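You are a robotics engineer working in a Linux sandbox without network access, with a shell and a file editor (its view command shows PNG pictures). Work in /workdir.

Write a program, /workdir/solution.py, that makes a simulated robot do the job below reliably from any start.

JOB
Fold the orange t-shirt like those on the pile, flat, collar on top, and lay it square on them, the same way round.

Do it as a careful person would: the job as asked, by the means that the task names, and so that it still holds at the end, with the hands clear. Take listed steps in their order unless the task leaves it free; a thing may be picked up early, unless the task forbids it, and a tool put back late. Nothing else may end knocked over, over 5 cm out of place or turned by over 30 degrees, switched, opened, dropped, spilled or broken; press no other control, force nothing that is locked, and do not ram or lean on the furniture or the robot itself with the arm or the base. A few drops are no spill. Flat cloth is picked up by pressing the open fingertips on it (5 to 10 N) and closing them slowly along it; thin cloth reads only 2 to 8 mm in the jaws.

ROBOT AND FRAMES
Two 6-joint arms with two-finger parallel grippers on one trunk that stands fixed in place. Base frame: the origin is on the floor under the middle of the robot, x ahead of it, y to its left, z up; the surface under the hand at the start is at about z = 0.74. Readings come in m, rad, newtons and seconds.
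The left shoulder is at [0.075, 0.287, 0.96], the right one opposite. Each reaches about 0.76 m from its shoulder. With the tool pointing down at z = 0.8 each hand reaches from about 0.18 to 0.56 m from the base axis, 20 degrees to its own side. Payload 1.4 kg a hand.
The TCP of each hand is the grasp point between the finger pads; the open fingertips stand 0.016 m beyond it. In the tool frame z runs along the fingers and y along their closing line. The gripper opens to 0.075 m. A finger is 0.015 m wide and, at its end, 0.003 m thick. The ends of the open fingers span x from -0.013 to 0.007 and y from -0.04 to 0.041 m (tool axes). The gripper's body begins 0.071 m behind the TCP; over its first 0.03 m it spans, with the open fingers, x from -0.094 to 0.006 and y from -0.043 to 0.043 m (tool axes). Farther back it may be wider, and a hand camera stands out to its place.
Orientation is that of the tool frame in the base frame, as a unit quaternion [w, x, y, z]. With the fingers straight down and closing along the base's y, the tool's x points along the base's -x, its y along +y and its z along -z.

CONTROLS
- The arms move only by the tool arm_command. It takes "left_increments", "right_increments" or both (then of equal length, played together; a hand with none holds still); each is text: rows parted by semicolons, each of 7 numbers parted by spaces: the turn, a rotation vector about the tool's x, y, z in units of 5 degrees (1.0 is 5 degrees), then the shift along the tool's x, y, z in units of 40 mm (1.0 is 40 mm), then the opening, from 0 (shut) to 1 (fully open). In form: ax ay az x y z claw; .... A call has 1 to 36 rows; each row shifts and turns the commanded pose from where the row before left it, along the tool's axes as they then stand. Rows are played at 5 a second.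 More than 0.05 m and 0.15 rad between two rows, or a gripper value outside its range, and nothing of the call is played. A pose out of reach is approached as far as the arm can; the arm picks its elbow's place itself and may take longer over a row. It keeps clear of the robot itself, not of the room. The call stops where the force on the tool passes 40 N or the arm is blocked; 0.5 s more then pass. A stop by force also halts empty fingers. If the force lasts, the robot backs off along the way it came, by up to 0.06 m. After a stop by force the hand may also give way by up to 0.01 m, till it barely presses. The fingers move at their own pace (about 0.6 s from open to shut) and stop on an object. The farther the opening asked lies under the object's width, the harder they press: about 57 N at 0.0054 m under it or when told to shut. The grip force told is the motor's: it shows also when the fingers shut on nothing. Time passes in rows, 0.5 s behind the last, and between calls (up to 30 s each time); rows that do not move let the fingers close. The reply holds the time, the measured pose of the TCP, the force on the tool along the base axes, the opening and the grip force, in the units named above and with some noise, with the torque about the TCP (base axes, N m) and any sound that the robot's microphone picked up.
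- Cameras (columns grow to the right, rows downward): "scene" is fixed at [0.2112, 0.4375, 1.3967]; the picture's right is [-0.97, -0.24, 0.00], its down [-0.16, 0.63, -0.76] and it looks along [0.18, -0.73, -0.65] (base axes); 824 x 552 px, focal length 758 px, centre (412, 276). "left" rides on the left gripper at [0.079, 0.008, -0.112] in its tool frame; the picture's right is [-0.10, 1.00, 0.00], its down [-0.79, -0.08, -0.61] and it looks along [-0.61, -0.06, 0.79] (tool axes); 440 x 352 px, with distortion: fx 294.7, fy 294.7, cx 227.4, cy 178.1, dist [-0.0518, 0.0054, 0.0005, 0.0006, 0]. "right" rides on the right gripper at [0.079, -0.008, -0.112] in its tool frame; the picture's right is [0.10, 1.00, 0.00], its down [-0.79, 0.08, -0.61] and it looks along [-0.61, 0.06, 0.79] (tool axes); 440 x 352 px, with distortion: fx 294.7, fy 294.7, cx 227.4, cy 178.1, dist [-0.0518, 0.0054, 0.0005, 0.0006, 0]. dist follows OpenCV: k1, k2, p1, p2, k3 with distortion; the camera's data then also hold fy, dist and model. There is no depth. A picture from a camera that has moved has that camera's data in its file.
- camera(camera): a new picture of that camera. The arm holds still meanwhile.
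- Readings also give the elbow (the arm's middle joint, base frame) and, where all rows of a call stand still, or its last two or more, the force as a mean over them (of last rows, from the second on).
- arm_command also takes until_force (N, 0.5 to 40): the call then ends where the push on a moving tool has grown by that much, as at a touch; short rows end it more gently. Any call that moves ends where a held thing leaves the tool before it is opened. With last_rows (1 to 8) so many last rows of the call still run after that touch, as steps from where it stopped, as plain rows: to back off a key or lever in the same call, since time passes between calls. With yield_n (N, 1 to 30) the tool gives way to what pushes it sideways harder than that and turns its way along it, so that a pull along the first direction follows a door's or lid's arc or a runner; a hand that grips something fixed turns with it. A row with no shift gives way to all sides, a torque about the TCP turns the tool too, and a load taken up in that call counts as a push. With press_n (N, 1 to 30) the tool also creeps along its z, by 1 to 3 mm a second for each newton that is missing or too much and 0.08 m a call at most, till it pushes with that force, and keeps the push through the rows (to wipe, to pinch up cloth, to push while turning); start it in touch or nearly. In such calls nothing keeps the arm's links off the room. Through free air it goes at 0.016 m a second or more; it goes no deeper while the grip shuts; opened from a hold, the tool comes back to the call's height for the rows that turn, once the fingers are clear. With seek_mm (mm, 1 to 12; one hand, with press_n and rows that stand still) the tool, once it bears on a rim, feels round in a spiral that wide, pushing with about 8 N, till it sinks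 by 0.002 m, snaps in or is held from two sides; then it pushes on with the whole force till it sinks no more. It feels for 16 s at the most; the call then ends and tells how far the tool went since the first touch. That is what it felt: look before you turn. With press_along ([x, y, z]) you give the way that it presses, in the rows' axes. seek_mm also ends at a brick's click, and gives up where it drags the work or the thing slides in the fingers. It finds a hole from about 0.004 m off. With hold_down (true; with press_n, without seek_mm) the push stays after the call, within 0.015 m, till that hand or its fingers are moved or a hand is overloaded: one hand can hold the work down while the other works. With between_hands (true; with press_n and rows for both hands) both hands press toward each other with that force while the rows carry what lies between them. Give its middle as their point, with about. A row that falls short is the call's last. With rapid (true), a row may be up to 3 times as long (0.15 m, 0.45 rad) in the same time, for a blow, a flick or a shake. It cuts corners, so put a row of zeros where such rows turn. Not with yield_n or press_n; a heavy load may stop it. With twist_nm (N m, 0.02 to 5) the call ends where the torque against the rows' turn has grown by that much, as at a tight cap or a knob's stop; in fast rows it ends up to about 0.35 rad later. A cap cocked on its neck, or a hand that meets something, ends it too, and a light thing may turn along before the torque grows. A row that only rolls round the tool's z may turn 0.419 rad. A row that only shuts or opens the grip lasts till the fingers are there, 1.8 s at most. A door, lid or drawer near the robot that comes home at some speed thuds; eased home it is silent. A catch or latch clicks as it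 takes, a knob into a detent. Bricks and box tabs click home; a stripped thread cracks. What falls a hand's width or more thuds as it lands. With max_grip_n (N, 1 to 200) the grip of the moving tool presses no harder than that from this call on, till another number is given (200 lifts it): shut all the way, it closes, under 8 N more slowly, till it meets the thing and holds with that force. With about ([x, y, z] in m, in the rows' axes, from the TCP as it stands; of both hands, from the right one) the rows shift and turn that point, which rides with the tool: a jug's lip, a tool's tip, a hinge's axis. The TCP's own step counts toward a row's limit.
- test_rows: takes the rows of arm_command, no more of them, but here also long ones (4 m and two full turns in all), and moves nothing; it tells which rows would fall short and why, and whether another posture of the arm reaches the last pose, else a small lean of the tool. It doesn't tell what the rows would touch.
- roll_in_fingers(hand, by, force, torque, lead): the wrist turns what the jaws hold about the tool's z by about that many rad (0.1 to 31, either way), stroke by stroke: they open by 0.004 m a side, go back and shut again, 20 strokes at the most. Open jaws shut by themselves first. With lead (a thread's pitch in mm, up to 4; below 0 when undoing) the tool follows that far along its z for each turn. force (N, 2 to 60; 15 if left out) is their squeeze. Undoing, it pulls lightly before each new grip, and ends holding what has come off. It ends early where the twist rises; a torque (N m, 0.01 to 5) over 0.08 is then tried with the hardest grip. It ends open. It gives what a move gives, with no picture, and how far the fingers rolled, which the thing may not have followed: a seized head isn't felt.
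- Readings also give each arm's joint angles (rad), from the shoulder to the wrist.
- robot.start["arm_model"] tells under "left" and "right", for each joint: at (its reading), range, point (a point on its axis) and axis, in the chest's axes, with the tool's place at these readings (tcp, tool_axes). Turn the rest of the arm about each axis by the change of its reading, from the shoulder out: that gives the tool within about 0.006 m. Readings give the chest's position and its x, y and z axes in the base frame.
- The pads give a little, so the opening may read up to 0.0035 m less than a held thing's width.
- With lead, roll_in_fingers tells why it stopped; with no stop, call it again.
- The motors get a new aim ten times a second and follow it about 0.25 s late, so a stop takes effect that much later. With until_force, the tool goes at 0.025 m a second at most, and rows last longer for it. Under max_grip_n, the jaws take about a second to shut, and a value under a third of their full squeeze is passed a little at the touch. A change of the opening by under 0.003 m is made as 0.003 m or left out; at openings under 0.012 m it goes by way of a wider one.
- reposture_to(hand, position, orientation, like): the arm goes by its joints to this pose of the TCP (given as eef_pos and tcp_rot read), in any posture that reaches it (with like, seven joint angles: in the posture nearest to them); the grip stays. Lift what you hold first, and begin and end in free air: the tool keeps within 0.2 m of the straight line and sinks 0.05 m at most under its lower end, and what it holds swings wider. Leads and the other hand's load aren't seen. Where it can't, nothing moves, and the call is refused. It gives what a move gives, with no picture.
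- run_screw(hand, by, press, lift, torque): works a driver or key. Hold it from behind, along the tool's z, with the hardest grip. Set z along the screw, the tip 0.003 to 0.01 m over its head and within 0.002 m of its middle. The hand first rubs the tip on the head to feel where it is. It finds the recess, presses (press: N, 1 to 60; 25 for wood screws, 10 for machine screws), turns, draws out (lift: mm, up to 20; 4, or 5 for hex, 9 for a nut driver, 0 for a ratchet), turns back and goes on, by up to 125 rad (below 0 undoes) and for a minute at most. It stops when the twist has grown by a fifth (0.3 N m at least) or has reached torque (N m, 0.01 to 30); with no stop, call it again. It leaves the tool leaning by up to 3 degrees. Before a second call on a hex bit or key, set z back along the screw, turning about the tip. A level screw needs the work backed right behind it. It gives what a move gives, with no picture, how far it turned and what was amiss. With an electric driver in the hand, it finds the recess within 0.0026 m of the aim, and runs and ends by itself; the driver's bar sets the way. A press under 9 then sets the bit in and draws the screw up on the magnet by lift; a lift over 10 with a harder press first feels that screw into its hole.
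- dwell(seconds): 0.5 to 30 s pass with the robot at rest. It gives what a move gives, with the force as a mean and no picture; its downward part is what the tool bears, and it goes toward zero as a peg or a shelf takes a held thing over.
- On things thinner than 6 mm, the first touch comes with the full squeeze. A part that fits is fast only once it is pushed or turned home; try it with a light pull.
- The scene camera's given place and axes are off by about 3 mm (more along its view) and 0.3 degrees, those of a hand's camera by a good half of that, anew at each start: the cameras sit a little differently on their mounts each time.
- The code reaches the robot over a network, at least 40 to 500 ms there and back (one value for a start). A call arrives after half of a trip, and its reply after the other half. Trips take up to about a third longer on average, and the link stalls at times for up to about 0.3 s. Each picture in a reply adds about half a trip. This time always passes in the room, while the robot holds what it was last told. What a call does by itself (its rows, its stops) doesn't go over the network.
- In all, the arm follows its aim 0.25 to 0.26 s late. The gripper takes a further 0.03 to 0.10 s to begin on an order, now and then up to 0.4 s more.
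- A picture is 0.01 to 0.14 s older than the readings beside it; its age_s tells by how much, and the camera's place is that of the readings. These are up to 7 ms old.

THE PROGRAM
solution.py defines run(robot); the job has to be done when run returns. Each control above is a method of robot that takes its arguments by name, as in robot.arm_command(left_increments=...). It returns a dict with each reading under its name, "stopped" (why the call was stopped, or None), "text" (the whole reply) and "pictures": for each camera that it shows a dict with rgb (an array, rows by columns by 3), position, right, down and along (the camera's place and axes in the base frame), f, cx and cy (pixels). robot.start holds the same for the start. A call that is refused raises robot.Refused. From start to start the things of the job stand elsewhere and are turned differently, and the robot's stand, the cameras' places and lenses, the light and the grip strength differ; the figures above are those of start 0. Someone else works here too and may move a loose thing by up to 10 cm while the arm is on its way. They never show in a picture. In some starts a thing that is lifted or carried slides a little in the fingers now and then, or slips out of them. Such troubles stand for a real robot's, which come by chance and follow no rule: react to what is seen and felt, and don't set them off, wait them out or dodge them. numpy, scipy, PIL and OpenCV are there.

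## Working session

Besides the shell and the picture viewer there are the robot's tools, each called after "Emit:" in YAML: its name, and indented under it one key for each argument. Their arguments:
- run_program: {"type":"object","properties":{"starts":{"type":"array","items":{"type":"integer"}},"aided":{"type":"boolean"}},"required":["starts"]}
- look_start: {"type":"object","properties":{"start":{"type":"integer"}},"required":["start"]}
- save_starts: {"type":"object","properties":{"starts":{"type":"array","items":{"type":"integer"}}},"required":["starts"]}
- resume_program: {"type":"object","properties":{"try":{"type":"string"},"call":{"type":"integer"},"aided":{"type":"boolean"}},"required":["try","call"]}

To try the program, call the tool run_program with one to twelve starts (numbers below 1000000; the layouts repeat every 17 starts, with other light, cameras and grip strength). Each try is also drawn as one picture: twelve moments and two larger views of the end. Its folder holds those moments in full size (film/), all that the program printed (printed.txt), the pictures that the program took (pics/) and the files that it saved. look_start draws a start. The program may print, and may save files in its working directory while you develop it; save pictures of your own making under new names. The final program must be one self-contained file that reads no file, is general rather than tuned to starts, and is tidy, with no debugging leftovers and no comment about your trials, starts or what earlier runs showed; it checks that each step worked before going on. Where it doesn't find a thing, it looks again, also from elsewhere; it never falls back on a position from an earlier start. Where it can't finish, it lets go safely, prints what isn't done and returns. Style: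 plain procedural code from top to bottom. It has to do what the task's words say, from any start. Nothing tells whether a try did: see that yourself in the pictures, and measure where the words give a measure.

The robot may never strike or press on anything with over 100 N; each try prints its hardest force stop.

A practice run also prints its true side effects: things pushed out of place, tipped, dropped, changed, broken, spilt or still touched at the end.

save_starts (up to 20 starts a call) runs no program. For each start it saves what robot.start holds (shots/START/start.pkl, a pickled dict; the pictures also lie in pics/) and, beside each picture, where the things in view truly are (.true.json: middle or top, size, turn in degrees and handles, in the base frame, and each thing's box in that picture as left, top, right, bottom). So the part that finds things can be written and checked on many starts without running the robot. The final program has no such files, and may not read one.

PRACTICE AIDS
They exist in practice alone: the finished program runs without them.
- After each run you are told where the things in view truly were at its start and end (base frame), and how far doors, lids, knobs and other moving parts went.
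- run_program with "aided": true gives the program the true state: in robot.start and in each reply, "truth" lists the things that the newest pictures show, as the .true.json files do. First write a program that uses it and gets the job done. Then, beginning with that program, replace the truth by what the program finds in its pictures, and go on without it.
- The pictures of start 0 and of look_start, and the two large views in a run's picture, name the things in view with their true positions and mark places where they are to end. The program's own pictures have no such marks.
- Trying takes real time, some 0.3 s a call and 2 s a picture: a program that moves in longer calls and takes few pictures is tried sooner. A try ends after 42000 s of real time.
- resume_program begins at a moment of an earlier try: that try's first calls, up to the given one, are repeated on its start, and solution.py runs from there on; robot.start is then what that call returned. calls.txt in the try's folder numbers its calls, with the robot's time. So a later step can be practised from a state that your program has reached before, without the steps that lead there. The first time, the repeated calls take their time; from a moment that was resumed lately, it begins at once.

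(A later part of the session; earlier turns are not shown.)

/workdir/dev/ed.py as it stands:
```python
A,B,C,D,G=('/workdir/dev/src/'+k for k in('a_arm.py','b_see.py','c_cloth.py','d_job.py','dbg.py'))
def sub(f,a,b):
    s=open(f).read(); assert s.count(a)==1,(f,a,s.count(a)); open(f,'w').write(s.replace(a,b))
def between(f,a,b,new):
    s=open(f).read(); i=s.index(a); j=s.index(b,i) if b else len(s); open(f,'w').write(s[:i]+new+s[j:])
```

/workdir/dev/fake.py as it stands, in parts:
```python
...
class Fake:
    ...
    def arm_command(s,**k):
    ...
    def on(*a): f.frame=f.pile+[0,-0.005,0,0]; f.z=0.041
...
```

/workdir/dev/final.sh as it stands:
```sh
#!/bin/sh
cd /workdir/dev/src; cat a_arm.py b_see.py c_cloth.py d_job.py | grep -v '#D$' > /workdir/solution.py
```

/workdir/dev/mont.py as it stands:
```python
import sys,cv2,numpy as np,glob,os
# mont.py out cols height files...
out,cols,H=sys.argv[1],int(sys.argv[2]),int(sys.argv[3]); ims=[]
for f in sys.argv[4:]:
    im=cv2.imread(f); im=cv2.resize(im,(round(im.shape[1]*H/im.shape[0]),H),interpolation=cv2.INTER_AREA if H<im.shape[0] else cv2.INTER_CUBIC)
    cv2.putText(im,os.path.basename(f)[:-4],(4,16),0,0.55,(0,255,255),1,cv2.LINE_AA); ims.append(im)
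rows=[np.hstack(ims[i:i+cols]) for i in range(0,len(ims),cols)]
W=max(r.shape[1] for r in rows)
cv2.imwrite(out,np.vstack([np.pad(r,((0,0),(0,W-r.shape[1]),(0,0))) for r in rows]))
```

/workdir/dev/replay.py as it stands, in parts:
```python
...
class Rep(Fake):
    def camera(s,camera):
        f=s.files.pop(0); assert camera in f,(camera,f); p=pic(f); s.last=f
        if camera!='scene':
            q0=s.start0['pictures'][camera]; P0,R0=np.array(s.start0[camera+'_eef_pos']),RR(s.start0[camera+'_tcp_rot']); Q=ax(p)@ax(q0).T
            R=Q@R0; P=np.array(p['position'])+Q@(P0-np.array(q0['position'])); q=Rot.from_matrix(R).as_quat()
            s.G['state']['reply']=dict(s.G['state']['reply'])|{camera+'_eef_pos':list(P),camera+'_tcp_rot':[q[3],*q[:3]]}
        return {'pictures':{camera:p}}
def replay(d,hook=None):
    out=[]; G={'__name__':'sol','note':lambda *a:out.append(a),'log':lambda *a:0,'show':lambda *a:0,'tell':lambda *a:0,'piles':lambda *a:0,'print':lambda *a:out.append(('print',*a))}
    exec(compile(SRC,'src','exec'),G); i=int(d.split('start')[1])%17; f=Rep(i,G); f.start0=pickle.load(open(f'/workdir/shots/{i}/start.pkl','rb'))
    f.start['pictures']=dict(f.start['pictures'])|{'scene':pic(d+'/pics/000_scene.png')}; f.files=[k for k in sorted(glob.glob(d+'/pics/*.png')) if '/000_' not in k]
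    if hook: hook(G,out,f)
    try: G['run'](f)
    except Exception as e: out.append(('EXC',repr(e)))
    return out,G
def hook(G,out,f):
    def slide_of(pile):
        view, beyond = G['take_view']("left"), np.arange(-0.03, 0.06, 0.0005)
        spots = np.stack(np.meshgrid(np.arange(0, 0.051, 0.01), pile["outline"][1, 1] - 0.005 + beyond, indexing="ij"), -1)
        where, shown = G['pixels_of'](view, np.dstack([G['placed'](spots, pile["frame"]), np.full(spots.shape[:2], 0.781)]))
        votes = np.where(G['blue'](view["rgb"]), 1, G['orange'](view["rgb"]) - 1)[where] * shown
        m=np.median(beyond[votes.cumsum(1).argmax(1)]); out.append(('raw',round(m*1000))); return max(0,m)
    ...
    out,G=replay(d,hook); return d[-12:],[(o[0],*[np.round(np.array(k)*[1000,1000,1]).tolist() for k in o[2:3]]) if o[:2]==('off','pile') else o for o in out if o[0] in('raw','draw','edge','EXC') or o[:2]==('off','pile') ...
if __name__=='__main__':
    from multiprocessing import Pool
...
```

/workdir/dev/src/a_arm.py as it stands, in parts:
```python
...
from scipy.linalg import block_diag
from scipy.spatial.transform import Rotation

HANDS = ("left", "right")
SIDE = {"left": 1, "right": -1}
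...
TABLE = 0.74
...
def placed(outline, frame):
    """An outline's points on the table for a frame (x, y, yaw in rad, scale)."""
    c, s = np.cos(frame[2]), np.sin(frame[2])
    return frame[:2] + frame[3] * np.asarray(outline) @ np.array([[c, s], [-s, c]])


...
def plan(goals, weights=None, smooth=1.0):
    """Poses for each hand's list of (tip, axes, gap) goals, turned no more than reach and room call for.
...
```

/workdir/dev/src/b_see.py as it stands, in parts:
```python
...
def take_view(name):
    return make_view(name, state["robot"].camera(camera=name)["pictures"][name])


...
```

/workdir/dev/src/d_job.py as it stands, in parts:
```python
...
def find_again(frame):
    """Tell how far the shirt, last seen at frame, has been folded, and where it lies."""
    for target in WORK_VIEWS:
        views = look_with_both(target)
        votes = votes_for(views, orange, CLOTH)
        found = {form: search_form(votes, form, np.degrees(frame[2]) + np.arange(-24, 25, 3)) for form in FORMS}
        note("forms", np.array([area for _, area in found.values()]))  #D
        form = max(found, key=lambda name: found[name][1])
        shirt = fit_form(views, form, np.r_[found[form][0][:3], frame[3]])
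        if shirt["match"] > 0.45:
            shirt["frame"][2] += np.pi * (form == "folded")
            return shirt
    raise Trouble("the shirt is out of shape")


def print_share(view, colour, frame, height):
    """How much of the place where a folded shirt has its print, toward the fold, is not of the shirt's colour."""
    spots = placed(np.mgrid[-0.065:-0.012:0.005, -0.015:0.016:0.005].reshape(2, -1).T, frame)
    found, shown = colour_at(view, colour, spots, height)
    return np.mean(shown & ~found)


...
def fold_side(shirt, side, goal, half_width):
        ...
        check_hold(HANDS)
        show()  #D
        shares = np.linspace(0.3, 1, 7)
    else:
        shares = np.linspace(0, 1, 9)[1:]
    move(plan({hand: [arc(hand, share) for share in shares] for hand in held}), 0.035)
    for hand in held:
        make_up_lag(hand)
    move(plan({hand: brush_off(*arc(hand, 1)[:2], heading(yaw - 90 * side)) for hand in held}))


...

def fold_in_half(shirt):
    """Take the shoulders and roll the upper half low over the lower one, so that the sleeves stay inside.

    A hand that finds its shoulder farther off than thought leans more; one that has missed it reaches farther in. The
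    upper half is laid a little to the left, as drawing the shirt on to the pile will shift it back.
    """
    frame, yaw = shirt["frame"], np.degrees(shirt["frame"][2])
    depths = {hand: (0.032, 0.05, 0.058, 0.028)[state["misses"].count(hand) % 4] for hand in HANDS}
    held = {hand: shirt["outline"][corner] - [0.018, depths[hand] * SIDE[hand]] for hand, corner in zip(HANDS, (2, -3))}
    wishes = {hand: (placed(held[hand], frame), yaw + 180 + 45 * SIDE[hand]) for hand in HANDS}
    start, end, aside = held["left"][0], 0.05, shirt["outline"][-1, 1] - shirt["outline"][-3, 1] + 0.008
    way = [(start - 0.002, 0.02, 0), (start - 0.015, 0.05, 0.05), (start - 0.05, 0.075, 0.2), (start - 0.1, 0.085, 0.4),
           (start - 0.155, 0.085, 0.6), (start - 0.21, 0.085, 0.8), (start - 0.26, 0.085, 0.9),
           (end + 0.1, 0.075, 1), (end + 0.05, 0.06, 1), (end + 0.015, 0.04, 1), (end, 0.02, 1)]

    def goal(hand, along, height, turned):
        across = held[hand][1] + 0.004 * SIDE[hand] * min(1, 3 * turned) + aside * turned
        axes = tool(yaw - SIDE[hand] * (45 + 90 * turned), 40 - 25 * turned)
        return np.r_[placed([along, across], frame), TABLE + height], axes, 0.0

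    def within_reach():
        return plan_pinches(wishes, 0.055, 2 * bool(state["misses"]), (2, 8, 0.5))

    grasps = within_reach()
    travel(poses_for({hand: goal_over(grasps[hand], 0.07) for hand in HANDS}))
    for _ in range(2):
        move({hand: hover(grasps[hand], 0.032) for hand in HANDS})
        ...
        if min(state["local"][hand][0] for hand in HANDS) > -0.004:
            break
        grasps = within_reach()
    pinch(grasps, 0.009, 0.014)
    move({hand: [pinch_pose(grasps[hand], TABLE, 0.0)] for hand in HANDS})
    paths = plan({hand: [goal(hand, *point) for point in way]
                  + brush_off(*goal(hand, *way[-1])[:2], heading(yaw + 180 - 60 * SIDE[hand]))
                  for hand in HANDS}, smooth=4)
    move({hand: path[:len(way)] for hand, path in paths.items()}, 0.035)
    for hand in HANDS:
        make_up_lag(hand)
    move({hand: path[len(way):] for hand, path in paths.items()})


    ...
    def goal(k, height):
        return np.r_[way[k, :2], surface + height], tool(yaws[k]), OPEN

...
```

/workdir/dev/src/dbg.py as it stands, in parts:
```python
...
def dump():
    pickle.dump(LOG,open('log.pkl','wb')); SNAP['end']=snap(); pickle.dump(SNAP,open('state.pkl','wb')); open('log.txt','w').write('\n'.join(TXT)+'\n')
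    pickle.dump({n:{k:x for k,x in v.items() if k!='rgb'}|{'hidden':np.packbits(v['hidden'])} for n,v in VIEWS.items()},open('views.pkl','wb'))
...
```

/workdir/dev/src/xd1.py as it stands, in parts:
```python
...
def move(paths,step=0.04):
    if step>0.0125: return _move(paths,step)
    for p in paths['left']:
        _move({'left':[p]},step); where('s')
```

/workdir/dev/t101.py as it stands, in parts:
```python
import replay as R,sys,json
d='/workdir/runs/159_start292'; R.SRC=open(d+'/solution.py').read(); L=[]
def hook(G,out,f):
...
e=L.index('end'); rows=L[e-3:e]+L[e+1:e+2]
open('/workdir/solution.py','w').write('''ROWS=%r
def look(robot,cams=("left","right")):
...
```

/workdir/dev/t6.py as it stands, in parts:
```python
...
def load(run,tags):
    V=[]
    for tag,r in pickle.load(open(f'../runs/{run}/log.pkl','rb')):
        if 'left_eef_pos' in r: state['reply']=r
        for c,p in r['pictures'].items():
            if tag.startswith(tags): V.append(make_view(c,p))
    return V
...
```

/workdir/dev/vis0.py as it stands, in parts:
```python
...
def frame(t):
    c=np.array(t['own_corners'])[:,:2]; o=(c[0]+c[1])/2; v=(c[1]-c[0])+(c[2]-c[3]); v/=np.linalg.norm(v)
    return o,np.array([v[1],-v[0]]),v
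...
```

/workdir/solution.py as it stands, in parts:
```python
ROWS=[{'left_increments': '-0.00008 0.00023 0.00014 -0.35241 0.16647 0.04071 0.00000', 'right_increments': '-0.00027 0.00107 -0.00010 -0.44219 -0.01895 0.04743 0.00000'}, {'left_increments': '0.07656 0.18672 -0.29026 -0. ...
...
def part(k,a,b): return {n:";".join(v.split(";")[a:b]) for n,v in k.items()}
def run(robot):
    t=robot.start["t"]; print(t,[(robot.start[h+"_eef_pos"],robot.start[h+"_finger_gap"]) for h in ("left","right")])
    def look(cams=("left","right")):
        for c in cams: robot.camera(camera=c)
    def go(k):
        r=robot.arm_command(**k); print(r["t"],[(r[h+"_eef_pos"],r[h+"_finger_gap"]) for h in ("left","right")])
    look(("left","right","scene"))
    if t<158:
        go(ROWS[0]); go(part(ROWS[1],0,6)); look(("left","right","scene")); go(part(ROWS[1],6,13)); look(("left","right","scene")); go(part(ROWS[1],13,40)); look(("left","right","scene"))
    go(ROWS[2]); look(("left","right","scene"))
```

View /tmp/m.png

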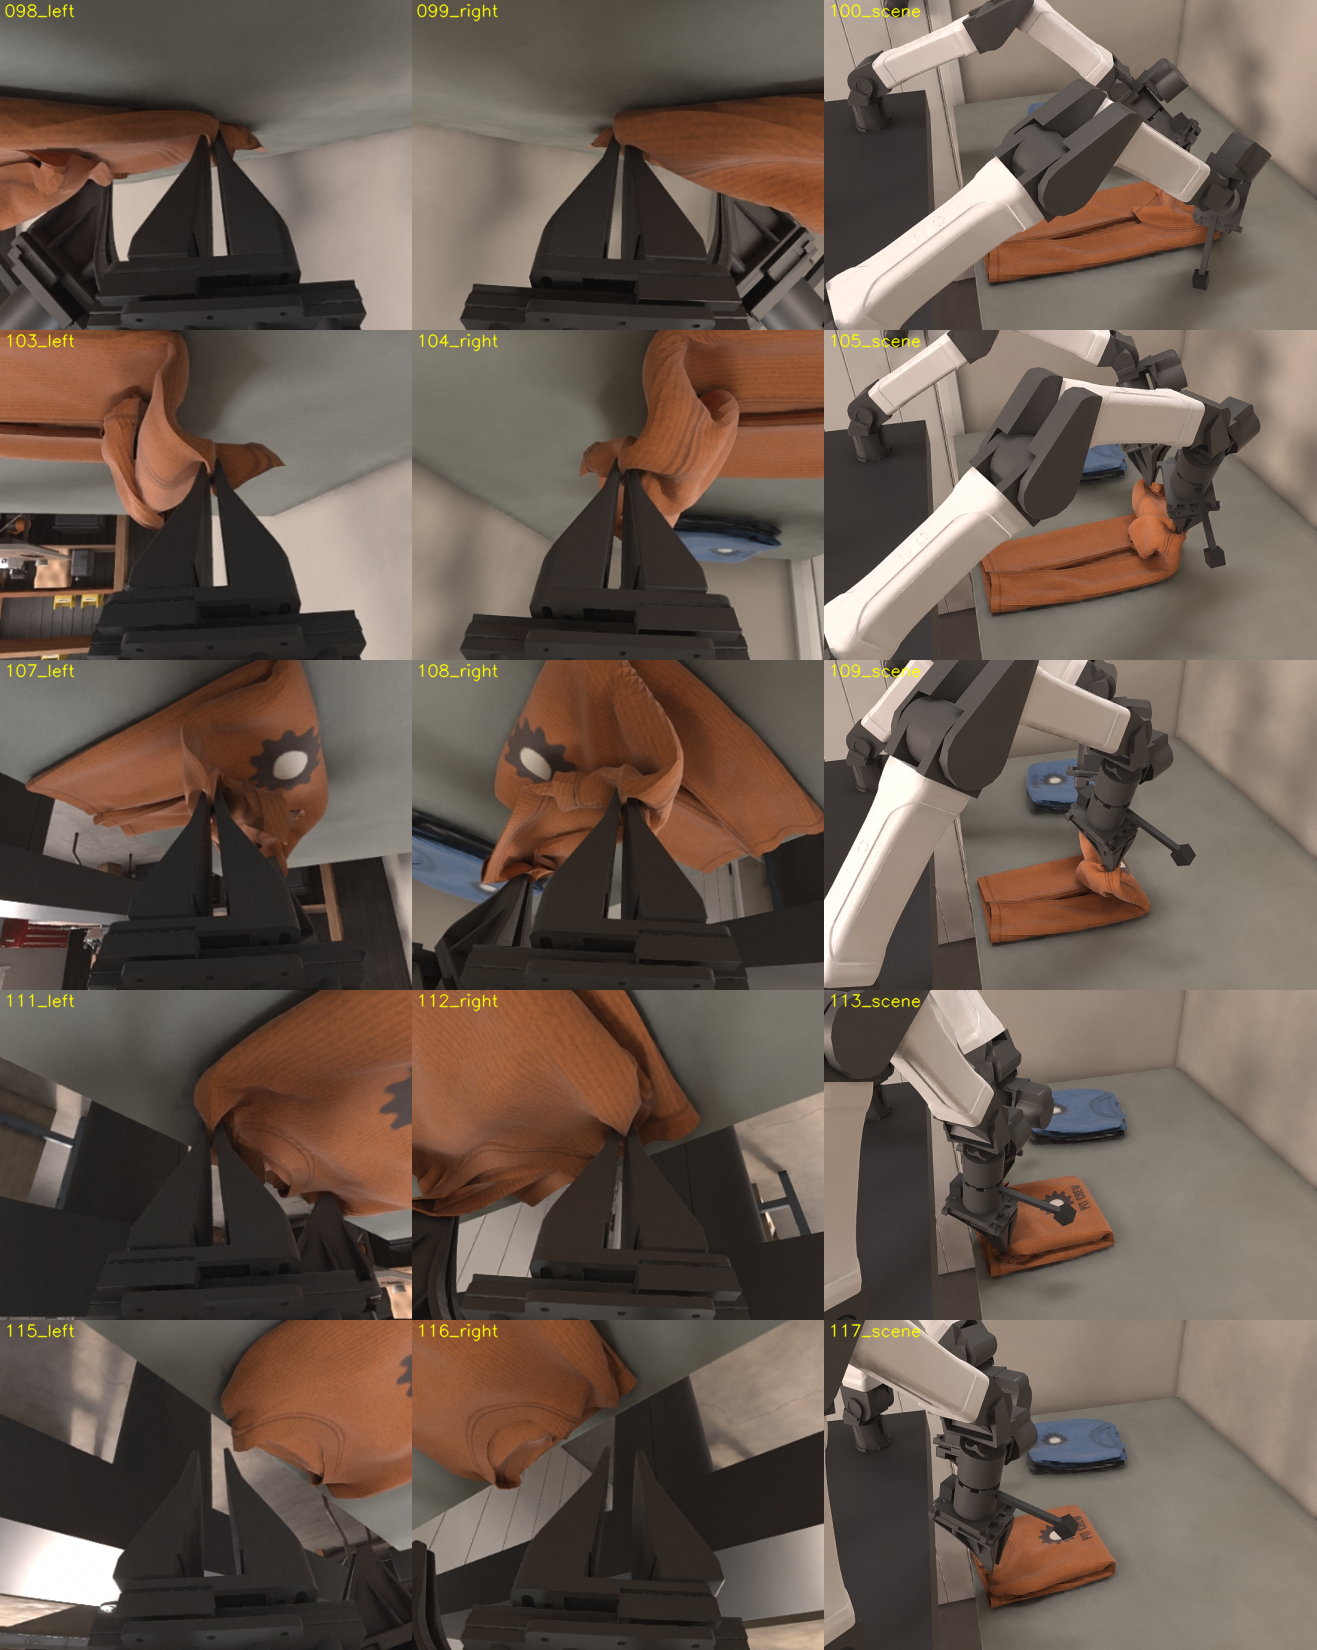

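Emit:
resume_program:
  try: "159_start292"
  call: 77

```text
start 292: the program ran to its end; ended at 165 s after 7 calls; force stops 0; side effects: none; picture: runs/161_start292/film.png
truly, at the start (base frame, m): orange t-shirt middle [0.514, -0.114, 0.742], its own corners (two of the hem, then the upper outer ends) [[0.252, -0.293, 0.742], [0.257, 0.071, 0.742], [0.644, 0.158, 0.743], [0.637, -0.39, 0.743]], the middle of its top edge [0.738, -0.117, 0.742], 100% lying open; folded blue t-shirt middle [0.501, 0.345, 0.771], turned -96.0 degrees; folded grey t-shirt middle [0.502, 0.341, 0.75], turned -97.0 degrees
truly, at the end (base frame, m): orange t-shirt middle [0.318, -0.01, 0.756], its own corners (two of the hem, then the upper outer ends) [[0.23, -0.014, 0.759], [0.229, -0.023, 0.749], [0.265, -0.064, 0.753], [0.303, 0.011, 0.749]], the middle of its top edge [0.277, 0.025, 0.79], 22% lying open; folded blue t-shirt middle [0.501, 0.345, 0.771], turned -96.0 degrees; folded grey t-shirt middle [0.502, 0.341, 0.75], turned -97.0 degrees
161.0 [([0.2711, 0.0914, 0.7805], 0.0036), ([0.2665, -0.056, 0.7784], 0.003)]
163.8 [([0.2588, 0.1206, 0.8461], 0.0135), ([0.2545, -0.0906, 0.8435], 0.0139)]
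```

```bash
cd /workdir/runs/161_start292/pics; python3 /workdir/dev/mont.py /tmp/m.png 3 450 $(ls *.png | grep -v '^000')
```

```text
(no output)
```

View /tmp/m.png

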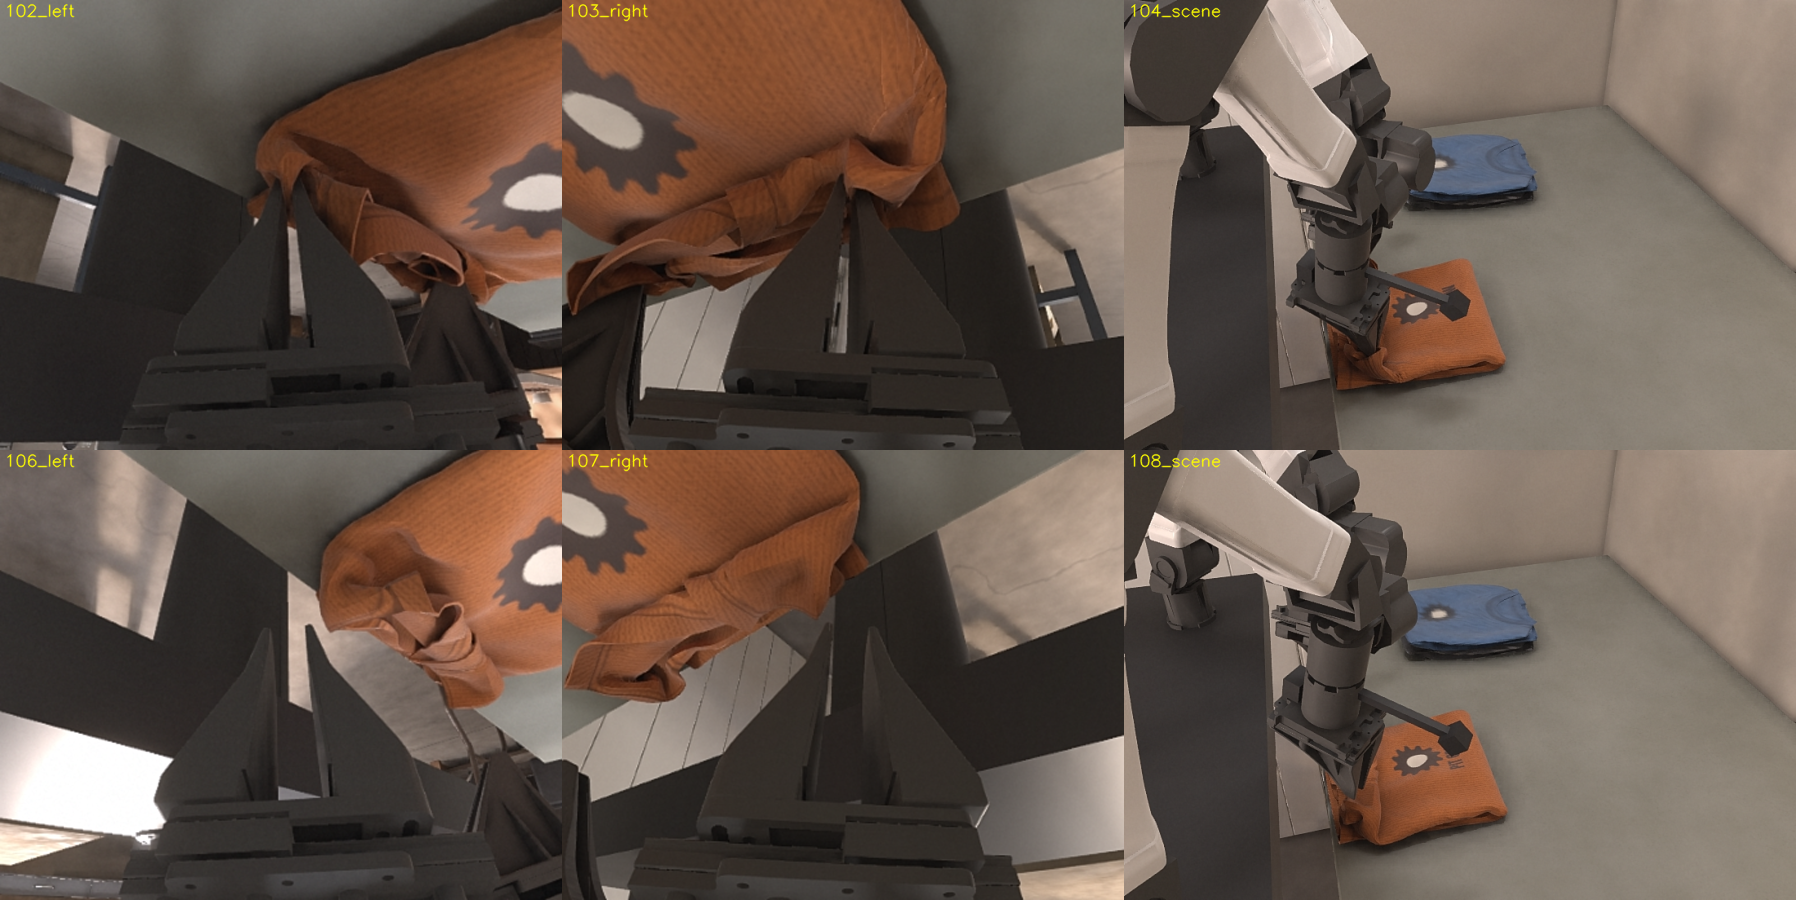

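```bash
cd /workdir/dev; cat > t102.py <<'E'
# t102.py variant : open-loop corrective moves after the roll of 292
import replay as R,sys,json,pickle,os,numpy as np
d='/workdir/runs/159_start292'; src=open(d+'/solution.py').read(); L={}
V={'A':"[[(end+0.02,0.06,1,0.004),(end+0.05,0.11,1,0.008),(end+0.05,0.11,1,0.008)],[(end+0.02,0.07,1,0.008),(end+0.005,0.04,1,0.006),(end,0.02,1,0.002)]]",
   'B':"[[(*p,0.004) for p in way[-2:4:-1]],[(*p,0.004) for p in way[6:]]]",
   'C':"[[(end,0.04,1,0.006),(end,0.05,1,0.014),(end,0.05,1,0.014)],[(end,0.02,1,0.002)]]",
   'D':"[[(end+0.03,0.07,1,0.006),(end+0.1,0.1,1,0.01),(end+0.14,0.1,1,0.01)],[(*p,0.008) for p in way[7:-1]]+[(*way[-1],0.002)]]",
   'E':"[[(end+0.03,0.07,1,0.006),(end+0.09,0.13,1,0.01),(end+0.15,0.16,1,0.01)],[(end+0.1,0.12,1,0.01)]+[(*p,0.008) for p in way[8:-1]]+[(*way[-1],0.002)]]",
   }
src=src.replace("def goal(hand, along, height, turned):\n        across = held[hand][1] +","def goal(hand, along, height, turned, wider=0):\n        across = held[hand][1] + wider*SIDE[hand] +")
src=src.replace("    move({hand: path[:len(way)] for hand, path in paths.items()}, 0.035)\n","    move({hand: path[:len(way)] for hand, path in paths.items()}, 0.035)\n    extra(locals())\n")
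R.SRC=src
def hook(G,out,f):
    def extra(l):
        S=G['state']; c0=dict(S['command']); a=f.arm_command
        for n,v in V.items():
            L[n]=[]; S['command']=dict(c0)
            def arm(**k):
                L[n].append(k); return S['reply']
            f.arm_command=arm
            try:
                parts=eval(v,dict(l)); allp=l['way']+sum(parts,[]); k=len(l['way'])
                P=G['plan']({h:[l['goal'](h,*p) for p in allp]+G['brush_off'](*l['goal'](h,*allp[-1])[:2],G['heading'](l['yaw']+180-60*G['SIDE'][h])) for h in G['HANDS']},smooth=4)
                for p in parts+[[0]*6]:
                    G['move']({h:q[k:k+len(p)] for h,q in P.items()},0.035); k+=len(p)
            except Exception as e: print(n,repr(e))
        raise SystemError
    G['extra']=extra
if not os.path.exists('/tmp/V.pkl') or pickle.load(open('/tmp/V.pkl','rb'))[0]!=V:
    print(R.replay(d,hook)[0][-1]); pickle.dump((V,L),open('/tmp/V.pkl','wb'))
L=pickle.load(open('/tmp/V.pkl','rb'))[1]
open('/workdir/solution.py','w').write('''ROWS=%r
def run(robot):
    for k in ROWS:
        r=robot.arm_command(**k); print(r["t"],[(r[h+"_eef_pos"],r[h+"_finger_gap"]) for h in ("left","right")])
        for c in ("left","right"): robot.camera(camera=c)
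'''%(L[sys.argv[1]],))
E
python3 t102.py D
```

```text
('EXC', 'SystemError()')
```

Emit:
resume_program:
  try: "159_start292"
  call: 77

```text
start 292: the program ran to its end; ended at 169 s after 9 calls; force stops 0; side effects: none; picture: runs/162_start292/film.png
truly, at the start (base frame, m): orange t-shirt middle [0.514, -0.114, 0.742], its own corners (two of the hem, then the upper outer ends) [[0.252, -0.293, 0.742], [0.257, 0.071, 0.742], [0.644, 0.158, 0.743], [0.637, -0.39, 0.743]], the middle of its top edge [0.738, -0.117, 0.742], 100% lying open; folded blue t-shirt middle [0.501, 0.345, 0.771], turned -96.0 degrees; folded grey t-shirt middle [0.502, 0.341, 0.75], turned -97.0 degrees
truly, at the end (base frame, m): orange t-shirt middle [0.333, -0.001, 0.756], its own corners (two of the hem, then the upper outer ends) [[0.228, -0.008, 0.756], [0.228, -0.017, 0.749], [0.309, 0.026, 0.749], [0.331, -0.053, 0.752]], the middle of its top edge [0.235, 0.018, 0.751], 25% lying open; folded blue t-shirt middle [0.501, 0.345, 0.771], turned -96.0 degrees; folded grey t-shirt middle [0.502, 0.341, 0.75], turned -97.0 degrees
163.1 [([0.4152, 0.0989, 0.8603], 0.0036), ([0.4096, -0.065, 0.8573], 0.003)]
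166.0 [([0.2746, 0.096, 0.781], 0.0036), ([0.2638, -0.0616, 0.7782], 0.003)]
168.8 [([0.2578, 0.1246, 0.8457], 0.0135), ([0.2515, -0.093, 0.8449], 0.0139)]
```

```bash
cd /workdir/dev; python3 t102.py A
```

```text
(no output)
```

Emit:
resume_program:
  try: "159_start292"
  call: 77

```text
start 292: the program ran to its end; ended at 168 s after 9 calls; force stops 0; side effects: none; picture: runs/163_start292/film.png
truly, at the start (base frame, m): orange t-shirt middle [0.514, -0.114, 0.742], its own corners (two of the hem, then the upper outer ends) [[0.252, -0.293, 0.742], [0.257, 0.071, 0.742], [0.644, 0.158, 0.743], [0.637, -0.39, 0.743]], the middle of its top edge [0.738, -0.117, 0.742], 100% lying open; folded blue t-shirt middle [0.501, 0.345, 0.771], turned -96.0 degrees; folded grey t-shirt middle [0.502, 0.341, 0.75], turned -97.0 degrees
truly, at the end (base frame, m): orange t-shirt middle [0.328, 0.0, 0.754], its own corners (two of the hem, then the upper outer ends) [[0.229, -0.008, 0.756], [0.229, -0.017, 0.749], [0.26, 0.009, 0.749], [0.285, -0.02, 0.752]], the middle of its top edge [0.229, 0.031, 0.753], 26% lying open; folded blue t-shirt middle [0.501, 0.345, 0.771], turned -96.0 degrees; folded grey t-shirt middle [0.502, 0.341, 0.75], turned -97.0 degrees
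162.7 [([0.3253, 0.0985, 0.8657], 0.0036), ([0.3175, -0.065, 0.8643], 0.003)]
164.8 [([0.2715, 0.0963, 0.7798], 0.0036), ([0.2627, -0.0625, 0.7787], 0.003)]
167.7 [([0.2557, 0.126, 0.8465], 0.0135), ([0.2488, -0.0957, 0.8452], 0.0139)]
```

```bash
cd /workdir/dev; python3 t102.py C
```

```text
(no output)
```

Emit:
resume_program:
  try: "159_start292"
  call: 77

```text
start 292: the program ran to its end; ended at 167 s after 9 calls; force stops 0; side effects: none; picture: runs/164_start292/film.png
truly, at the start (base frame, m): orange t-shirt middle [0.514, -0.114, 0.742], its own corners (two of the hem, then the upper outer ends) [[0.252, -0.293, 0.742], [0.257, 0.071, 0.742], [0.644, 0.158, 0.743], [0.637, -0.39, 0.743]], the middle of its top edge [0.738, -0.117, 0.742], 100% lying open; folded blue t-shirt middle [0.501, 0.345, 0.771], turned -96.0 degrees; folded grey t-shirt middle [0.502, 0.341, 0.75], turned -97.0 degrees
truly, at the end (base frame, m): orange t-shirt middle [0.318, -0.009, 0.755], its own corners (two of the hem, then the upper outer ends) [[0.23, -0.014, 0.757], [0.229, -0.022, 0.748], [0.264, -0.057, 0.753], [0.299, 0.01, 0.749]], the middle of its top edge [0.215, 0.005, 0.749], 25% lying open; folded blue t-shirt middle [0.501, 0.345, 0.771], turned -96.0 degrees; folded grey t-shirt middle [0.502, 0.341, 0.75], turned -97.0 degrees
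162.3 [([0.2777, 0.0996, 0.8067], 0.0036), ([0.2675, -0.0676, 0.8053], 0.003)]
163.8 [([0.2731, 0.0945, 0.7809], 0.0036), ([0.263, -0.0622, 0.7778], 0.003)]
166.6 [([0.2579, 0.1246, 0.8462], 0.0135), ([0.2512, -0.0928, 0.845], 0.0139)]
```

```bash
cd /workdir/runs; python3 /workdir/dev/mont.py /tmp/m.png 6 260 $(ls 16[234]_start292/pics/*.png | grep -v '/000')
```

```text
(no output)
```

View /tmp/m.png

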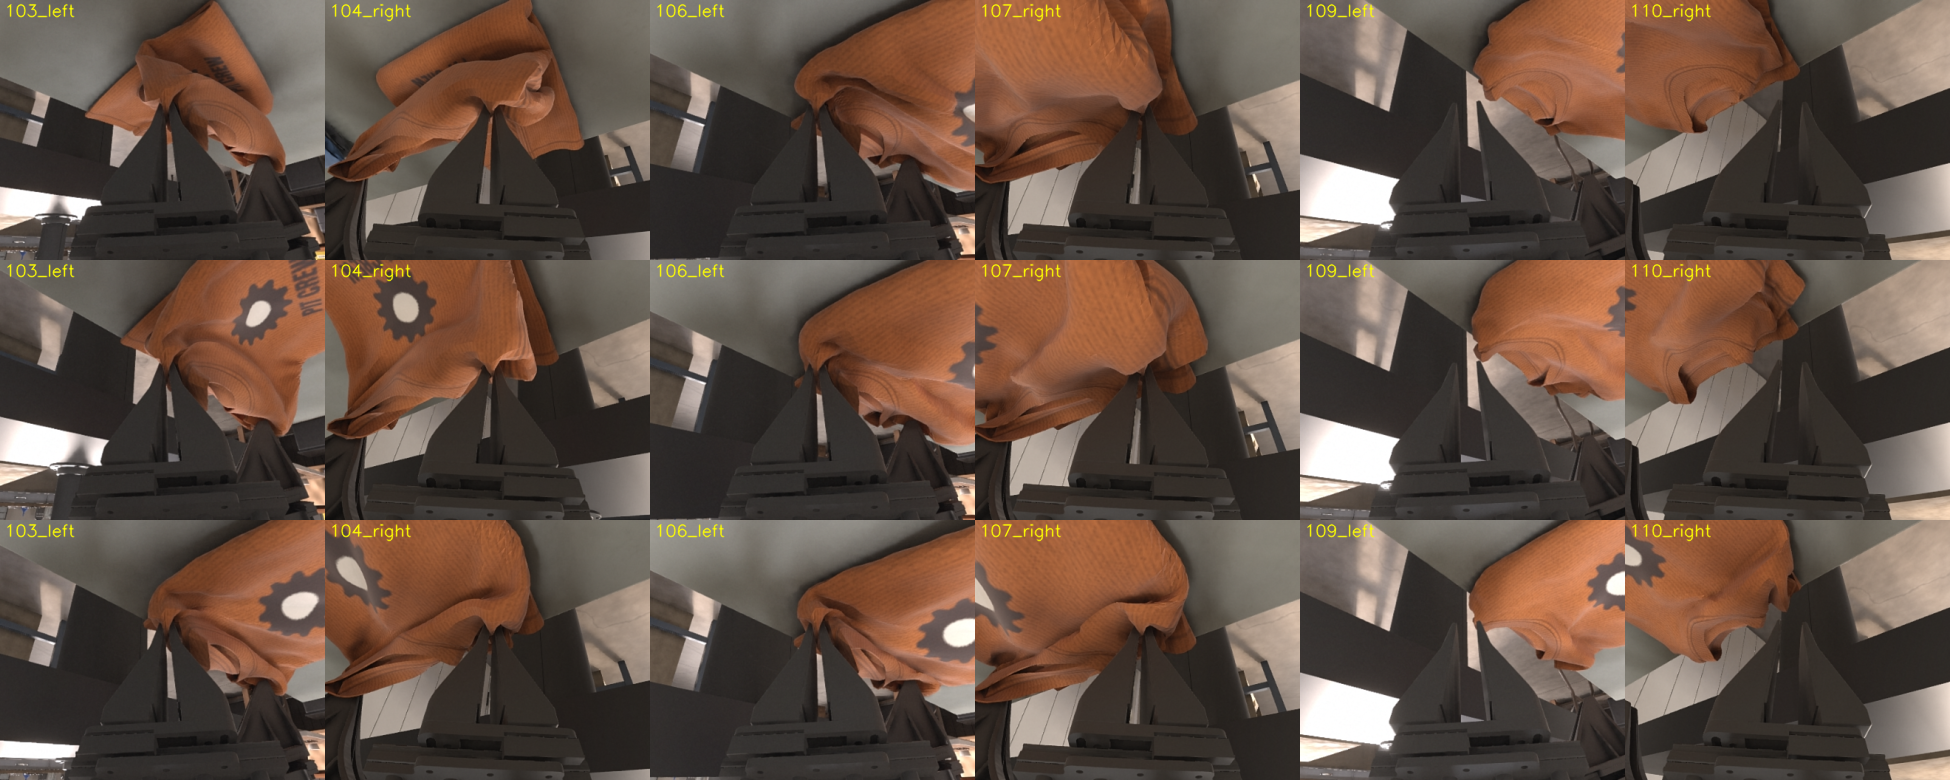

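```bash
cd /workdir/dev; cat > /tmp/e.py <<'E'
from ed import *
sub(D,'''def fold_in_half(shirt):''','''def collar_rolled(frame):
    """Whether the print of the upper half has come too near to the hem, as it does if the collar's end is rolled up."""
    return print_share(take_view("left"), orange, np.r_[placed([0.138, 0.005], frame), frame[2:]], TABLE + 0.02) > 0.3


def fold_in_half(shirt):''')
sub(D,'''upper half is laid a little to the left, as drawing the shirt on to the pile will shift it back.
''','''upper half is laid a little to the left, as drawing the shirt on to the pile will shift it back. If the collar has
    not turned over with it, it is taken back up, pulled taut between the hands, and laid again.
''')
sub(D,'''(end + 0.015, 0.04, 1), (end, 0.02, 1)]

    def goal(hand, along, height, turned):
        across = held[hand][1] + 0.004 * SIDE[hand] * min(1, 3 * turned) + aside * turned''','''(end + 0.015, 0.04, 1), (end, 0.02, 1)]
    again = [(end + 0.03, 0.07, 1, 0.01), (end + 0.1, 0.1, 1, 0.014), (end + 0.14, 0.1, 1, 0.014)]
    again += [(*point, 0.012) for point in way[-4:-1]] + way[-1:]

    def goal(hand, along, height, turned, taut=0.004):
        across = held[hand][1] + taut * SIDE[hand] * min(1, 3 * turned) + aside * turned''')
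sub(D,'''    move({hand: path[:len(way)] for hand, path in paths.items()}, 0.035)
''','''    move({hand: path[:len(way)] for hand, path in paths.items()}, 0.035)
    if collar_rolled(frame):
        move(plan({hand: [goal(hand, *point) for point in again] for hand in HANDS}, smooth=4), 0.035)
''')
E
PYTHONPATH=.:$PYTHONPATH python3 /tmp/e.py; ./final.sh; cat > t103.py <<'E'
import replay as R,sys,numpy as np
np.set_printoptions(precision=2,suppress=True,linewidth=200)
d='/workdir/runs/159_start292'; R.SRC=open('/workdir/solution.py').read()
def hook(G,out,f):
    def rolled(frame):
        for p in ('161_start292/pics/102_left','161_start292/pics/103_right','160_start292/pics/111_left','160_start292/pics/112_right','162_start292/pics/106_left','163_start292/pics/106_left','164_start292/pics/106_left'):
            f.files.insert(0,'/workdir/runs/'+p+'.png'); v=G['take_view'](p.split('_')[-1]); row=[]
            for a in np.arange(0.06,0.16,0.005):
                fo,sh=G['colour_at'](v,G['orange'],G['placed'](np.c_[np.full(7,a),np.arange(-0.01,0.021,0.005)],frame),0.76); row.append(int(np.sum(sh&~fo)) if sh.any() else '.')
            print(p,*row,G['print_share'](v,G['orange'],np.r_[G['placed']([0.138,0.005],frame),frame[2:]],0.76).round(2))
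        m=G['move']
        def move(paths,*a):
            for h,p in paths.items(): print(h,[ (round(np.degrees(G['Rotation'].from_matrix(G['aim_of'](h)[1].T@q[1]).magnitude()))) for q in p])
            m(paths,*a); n.append(1)
            if len(n)==2: raise SystemError
        n=[]; G['move']=move
        return True
    G['collar_rolled']=rolled
print(R.replay(d,hook)[0][-1])
E
python3 t103.py
```

```text
161_start292/pics/102_left 0 0 0 0 0 1 3 5 6 7 7 7 7 4 . . . . . . 0.61
161_start292/pics/103_right 0 0 0 0 0 0 3 5 7 7 7 7 7 7 6 3 2 . . . 0.64
160_start292/pics/111_left 0 0 0 0 0 0 0 0 0 0 0 0 0 2 2 . . . . . 0.01
160_start292/pics/112_right 0 0 0 0 0 0 0 0 0 0 0 0 0 0 0 0 0 . . . 0.0
162_start292/pics/106_left 0 0 0 0 0 0 0 0 0 0 0 2 5 7 2 . . . . . 0.14
163_start292/pics/106_left 0 0 0 0 0 0 0 0 0 2 2 6 6 3 . . . . . . 0.25
164_start292/pics/106_left 0 0 0 0 0 0 5 5 7 7 7 7 7 5 1 . . . . . 0.62
left [3, 3, 3, 3, 3, 2, 2]
right [3, 3, 3, 3, 2, 2, 1]
left [2, 2, 2, 3, 4, 5]
right [2, 3, 5, 7, 7, 7]
('EXC', 'SystemError()')
```

```bash
cd /workdir/dev; cat > t104.py <<'E'
import replay as R,sys,glob,numpy as np
def one(d):
    R.SRC=open(d+'/solution.py').read(); T=[]
    def hook(G,out,f):
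        h=G['fold_in_half']; lw=G['look_with_both']; on=[]
        def half(shirt): on.append(shirt); h(shirt)
        def look(t):
            vs=lw(t)
            if not on: return vs
            for v in vs:
                A=np.arange(0.06,0.17,0.002); row=[]
                for a in A:
                    fo,sh=G['colour_at'](v,G['orange'],G['placed'](np.c_[np.full(7,a),np.arange(-0.01,0.021,0.005)],on[-1]['frame']),0.76); row.append(np.mean(sh&~fo))
                T.append(round(1000*A[np.argmax(np.array(row)>0.5)]))
            raise SystemError
        G['look_with_both']=look; G['fold_in_half']=half
    R.replay(d,hook); return d[-3:],*T
if __name__=='__main__':
    from multiprocessing import Pool
    with Pool(2) as P: print(*P.imap(one,[k for a in sys.argv[1:] for k in sorted(glob.glob('/workdir/runs/'+a))]))
E
time python3 t104.py '158*' '159*'
```

```text
('276', 160, 156) ('277', 168, 138) ('278', 144, 144) ('279', 170, 138) ('280', 166, 144) ('281', 168, 158) ('282', 144, 148) ('283', 154, 160) ('284', 152, 150) ('286', 150, 146) ('288', 60, 60) ('290', 168, 142) ('285', 138, 134) ('287', 164, 162) ('289', 156, 150) ('291', 60, 140) ('292', 130, 90) ('293', 60, 60) ('296', 168, 166) ('297', 166, 150) ('299', 134, 124) ('300', 142, 138) ('303', 158, 166) ('305', 156, 150)
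real	1m14.964s
user	2m26.262s
sys	0m1.383s
```

```bash
cd /workdir/dev; ./final.sh && python3 fake.py 0 10; cp ../solution.py old/final_165.py; cp -r src old/src_165; grep -c '#D' ../solution.py; awk 'length>121' ../solution.py
```

```text
0 folded t=266 {}
10 folded t=279 {'r1': (0.004, 0)}
0
```

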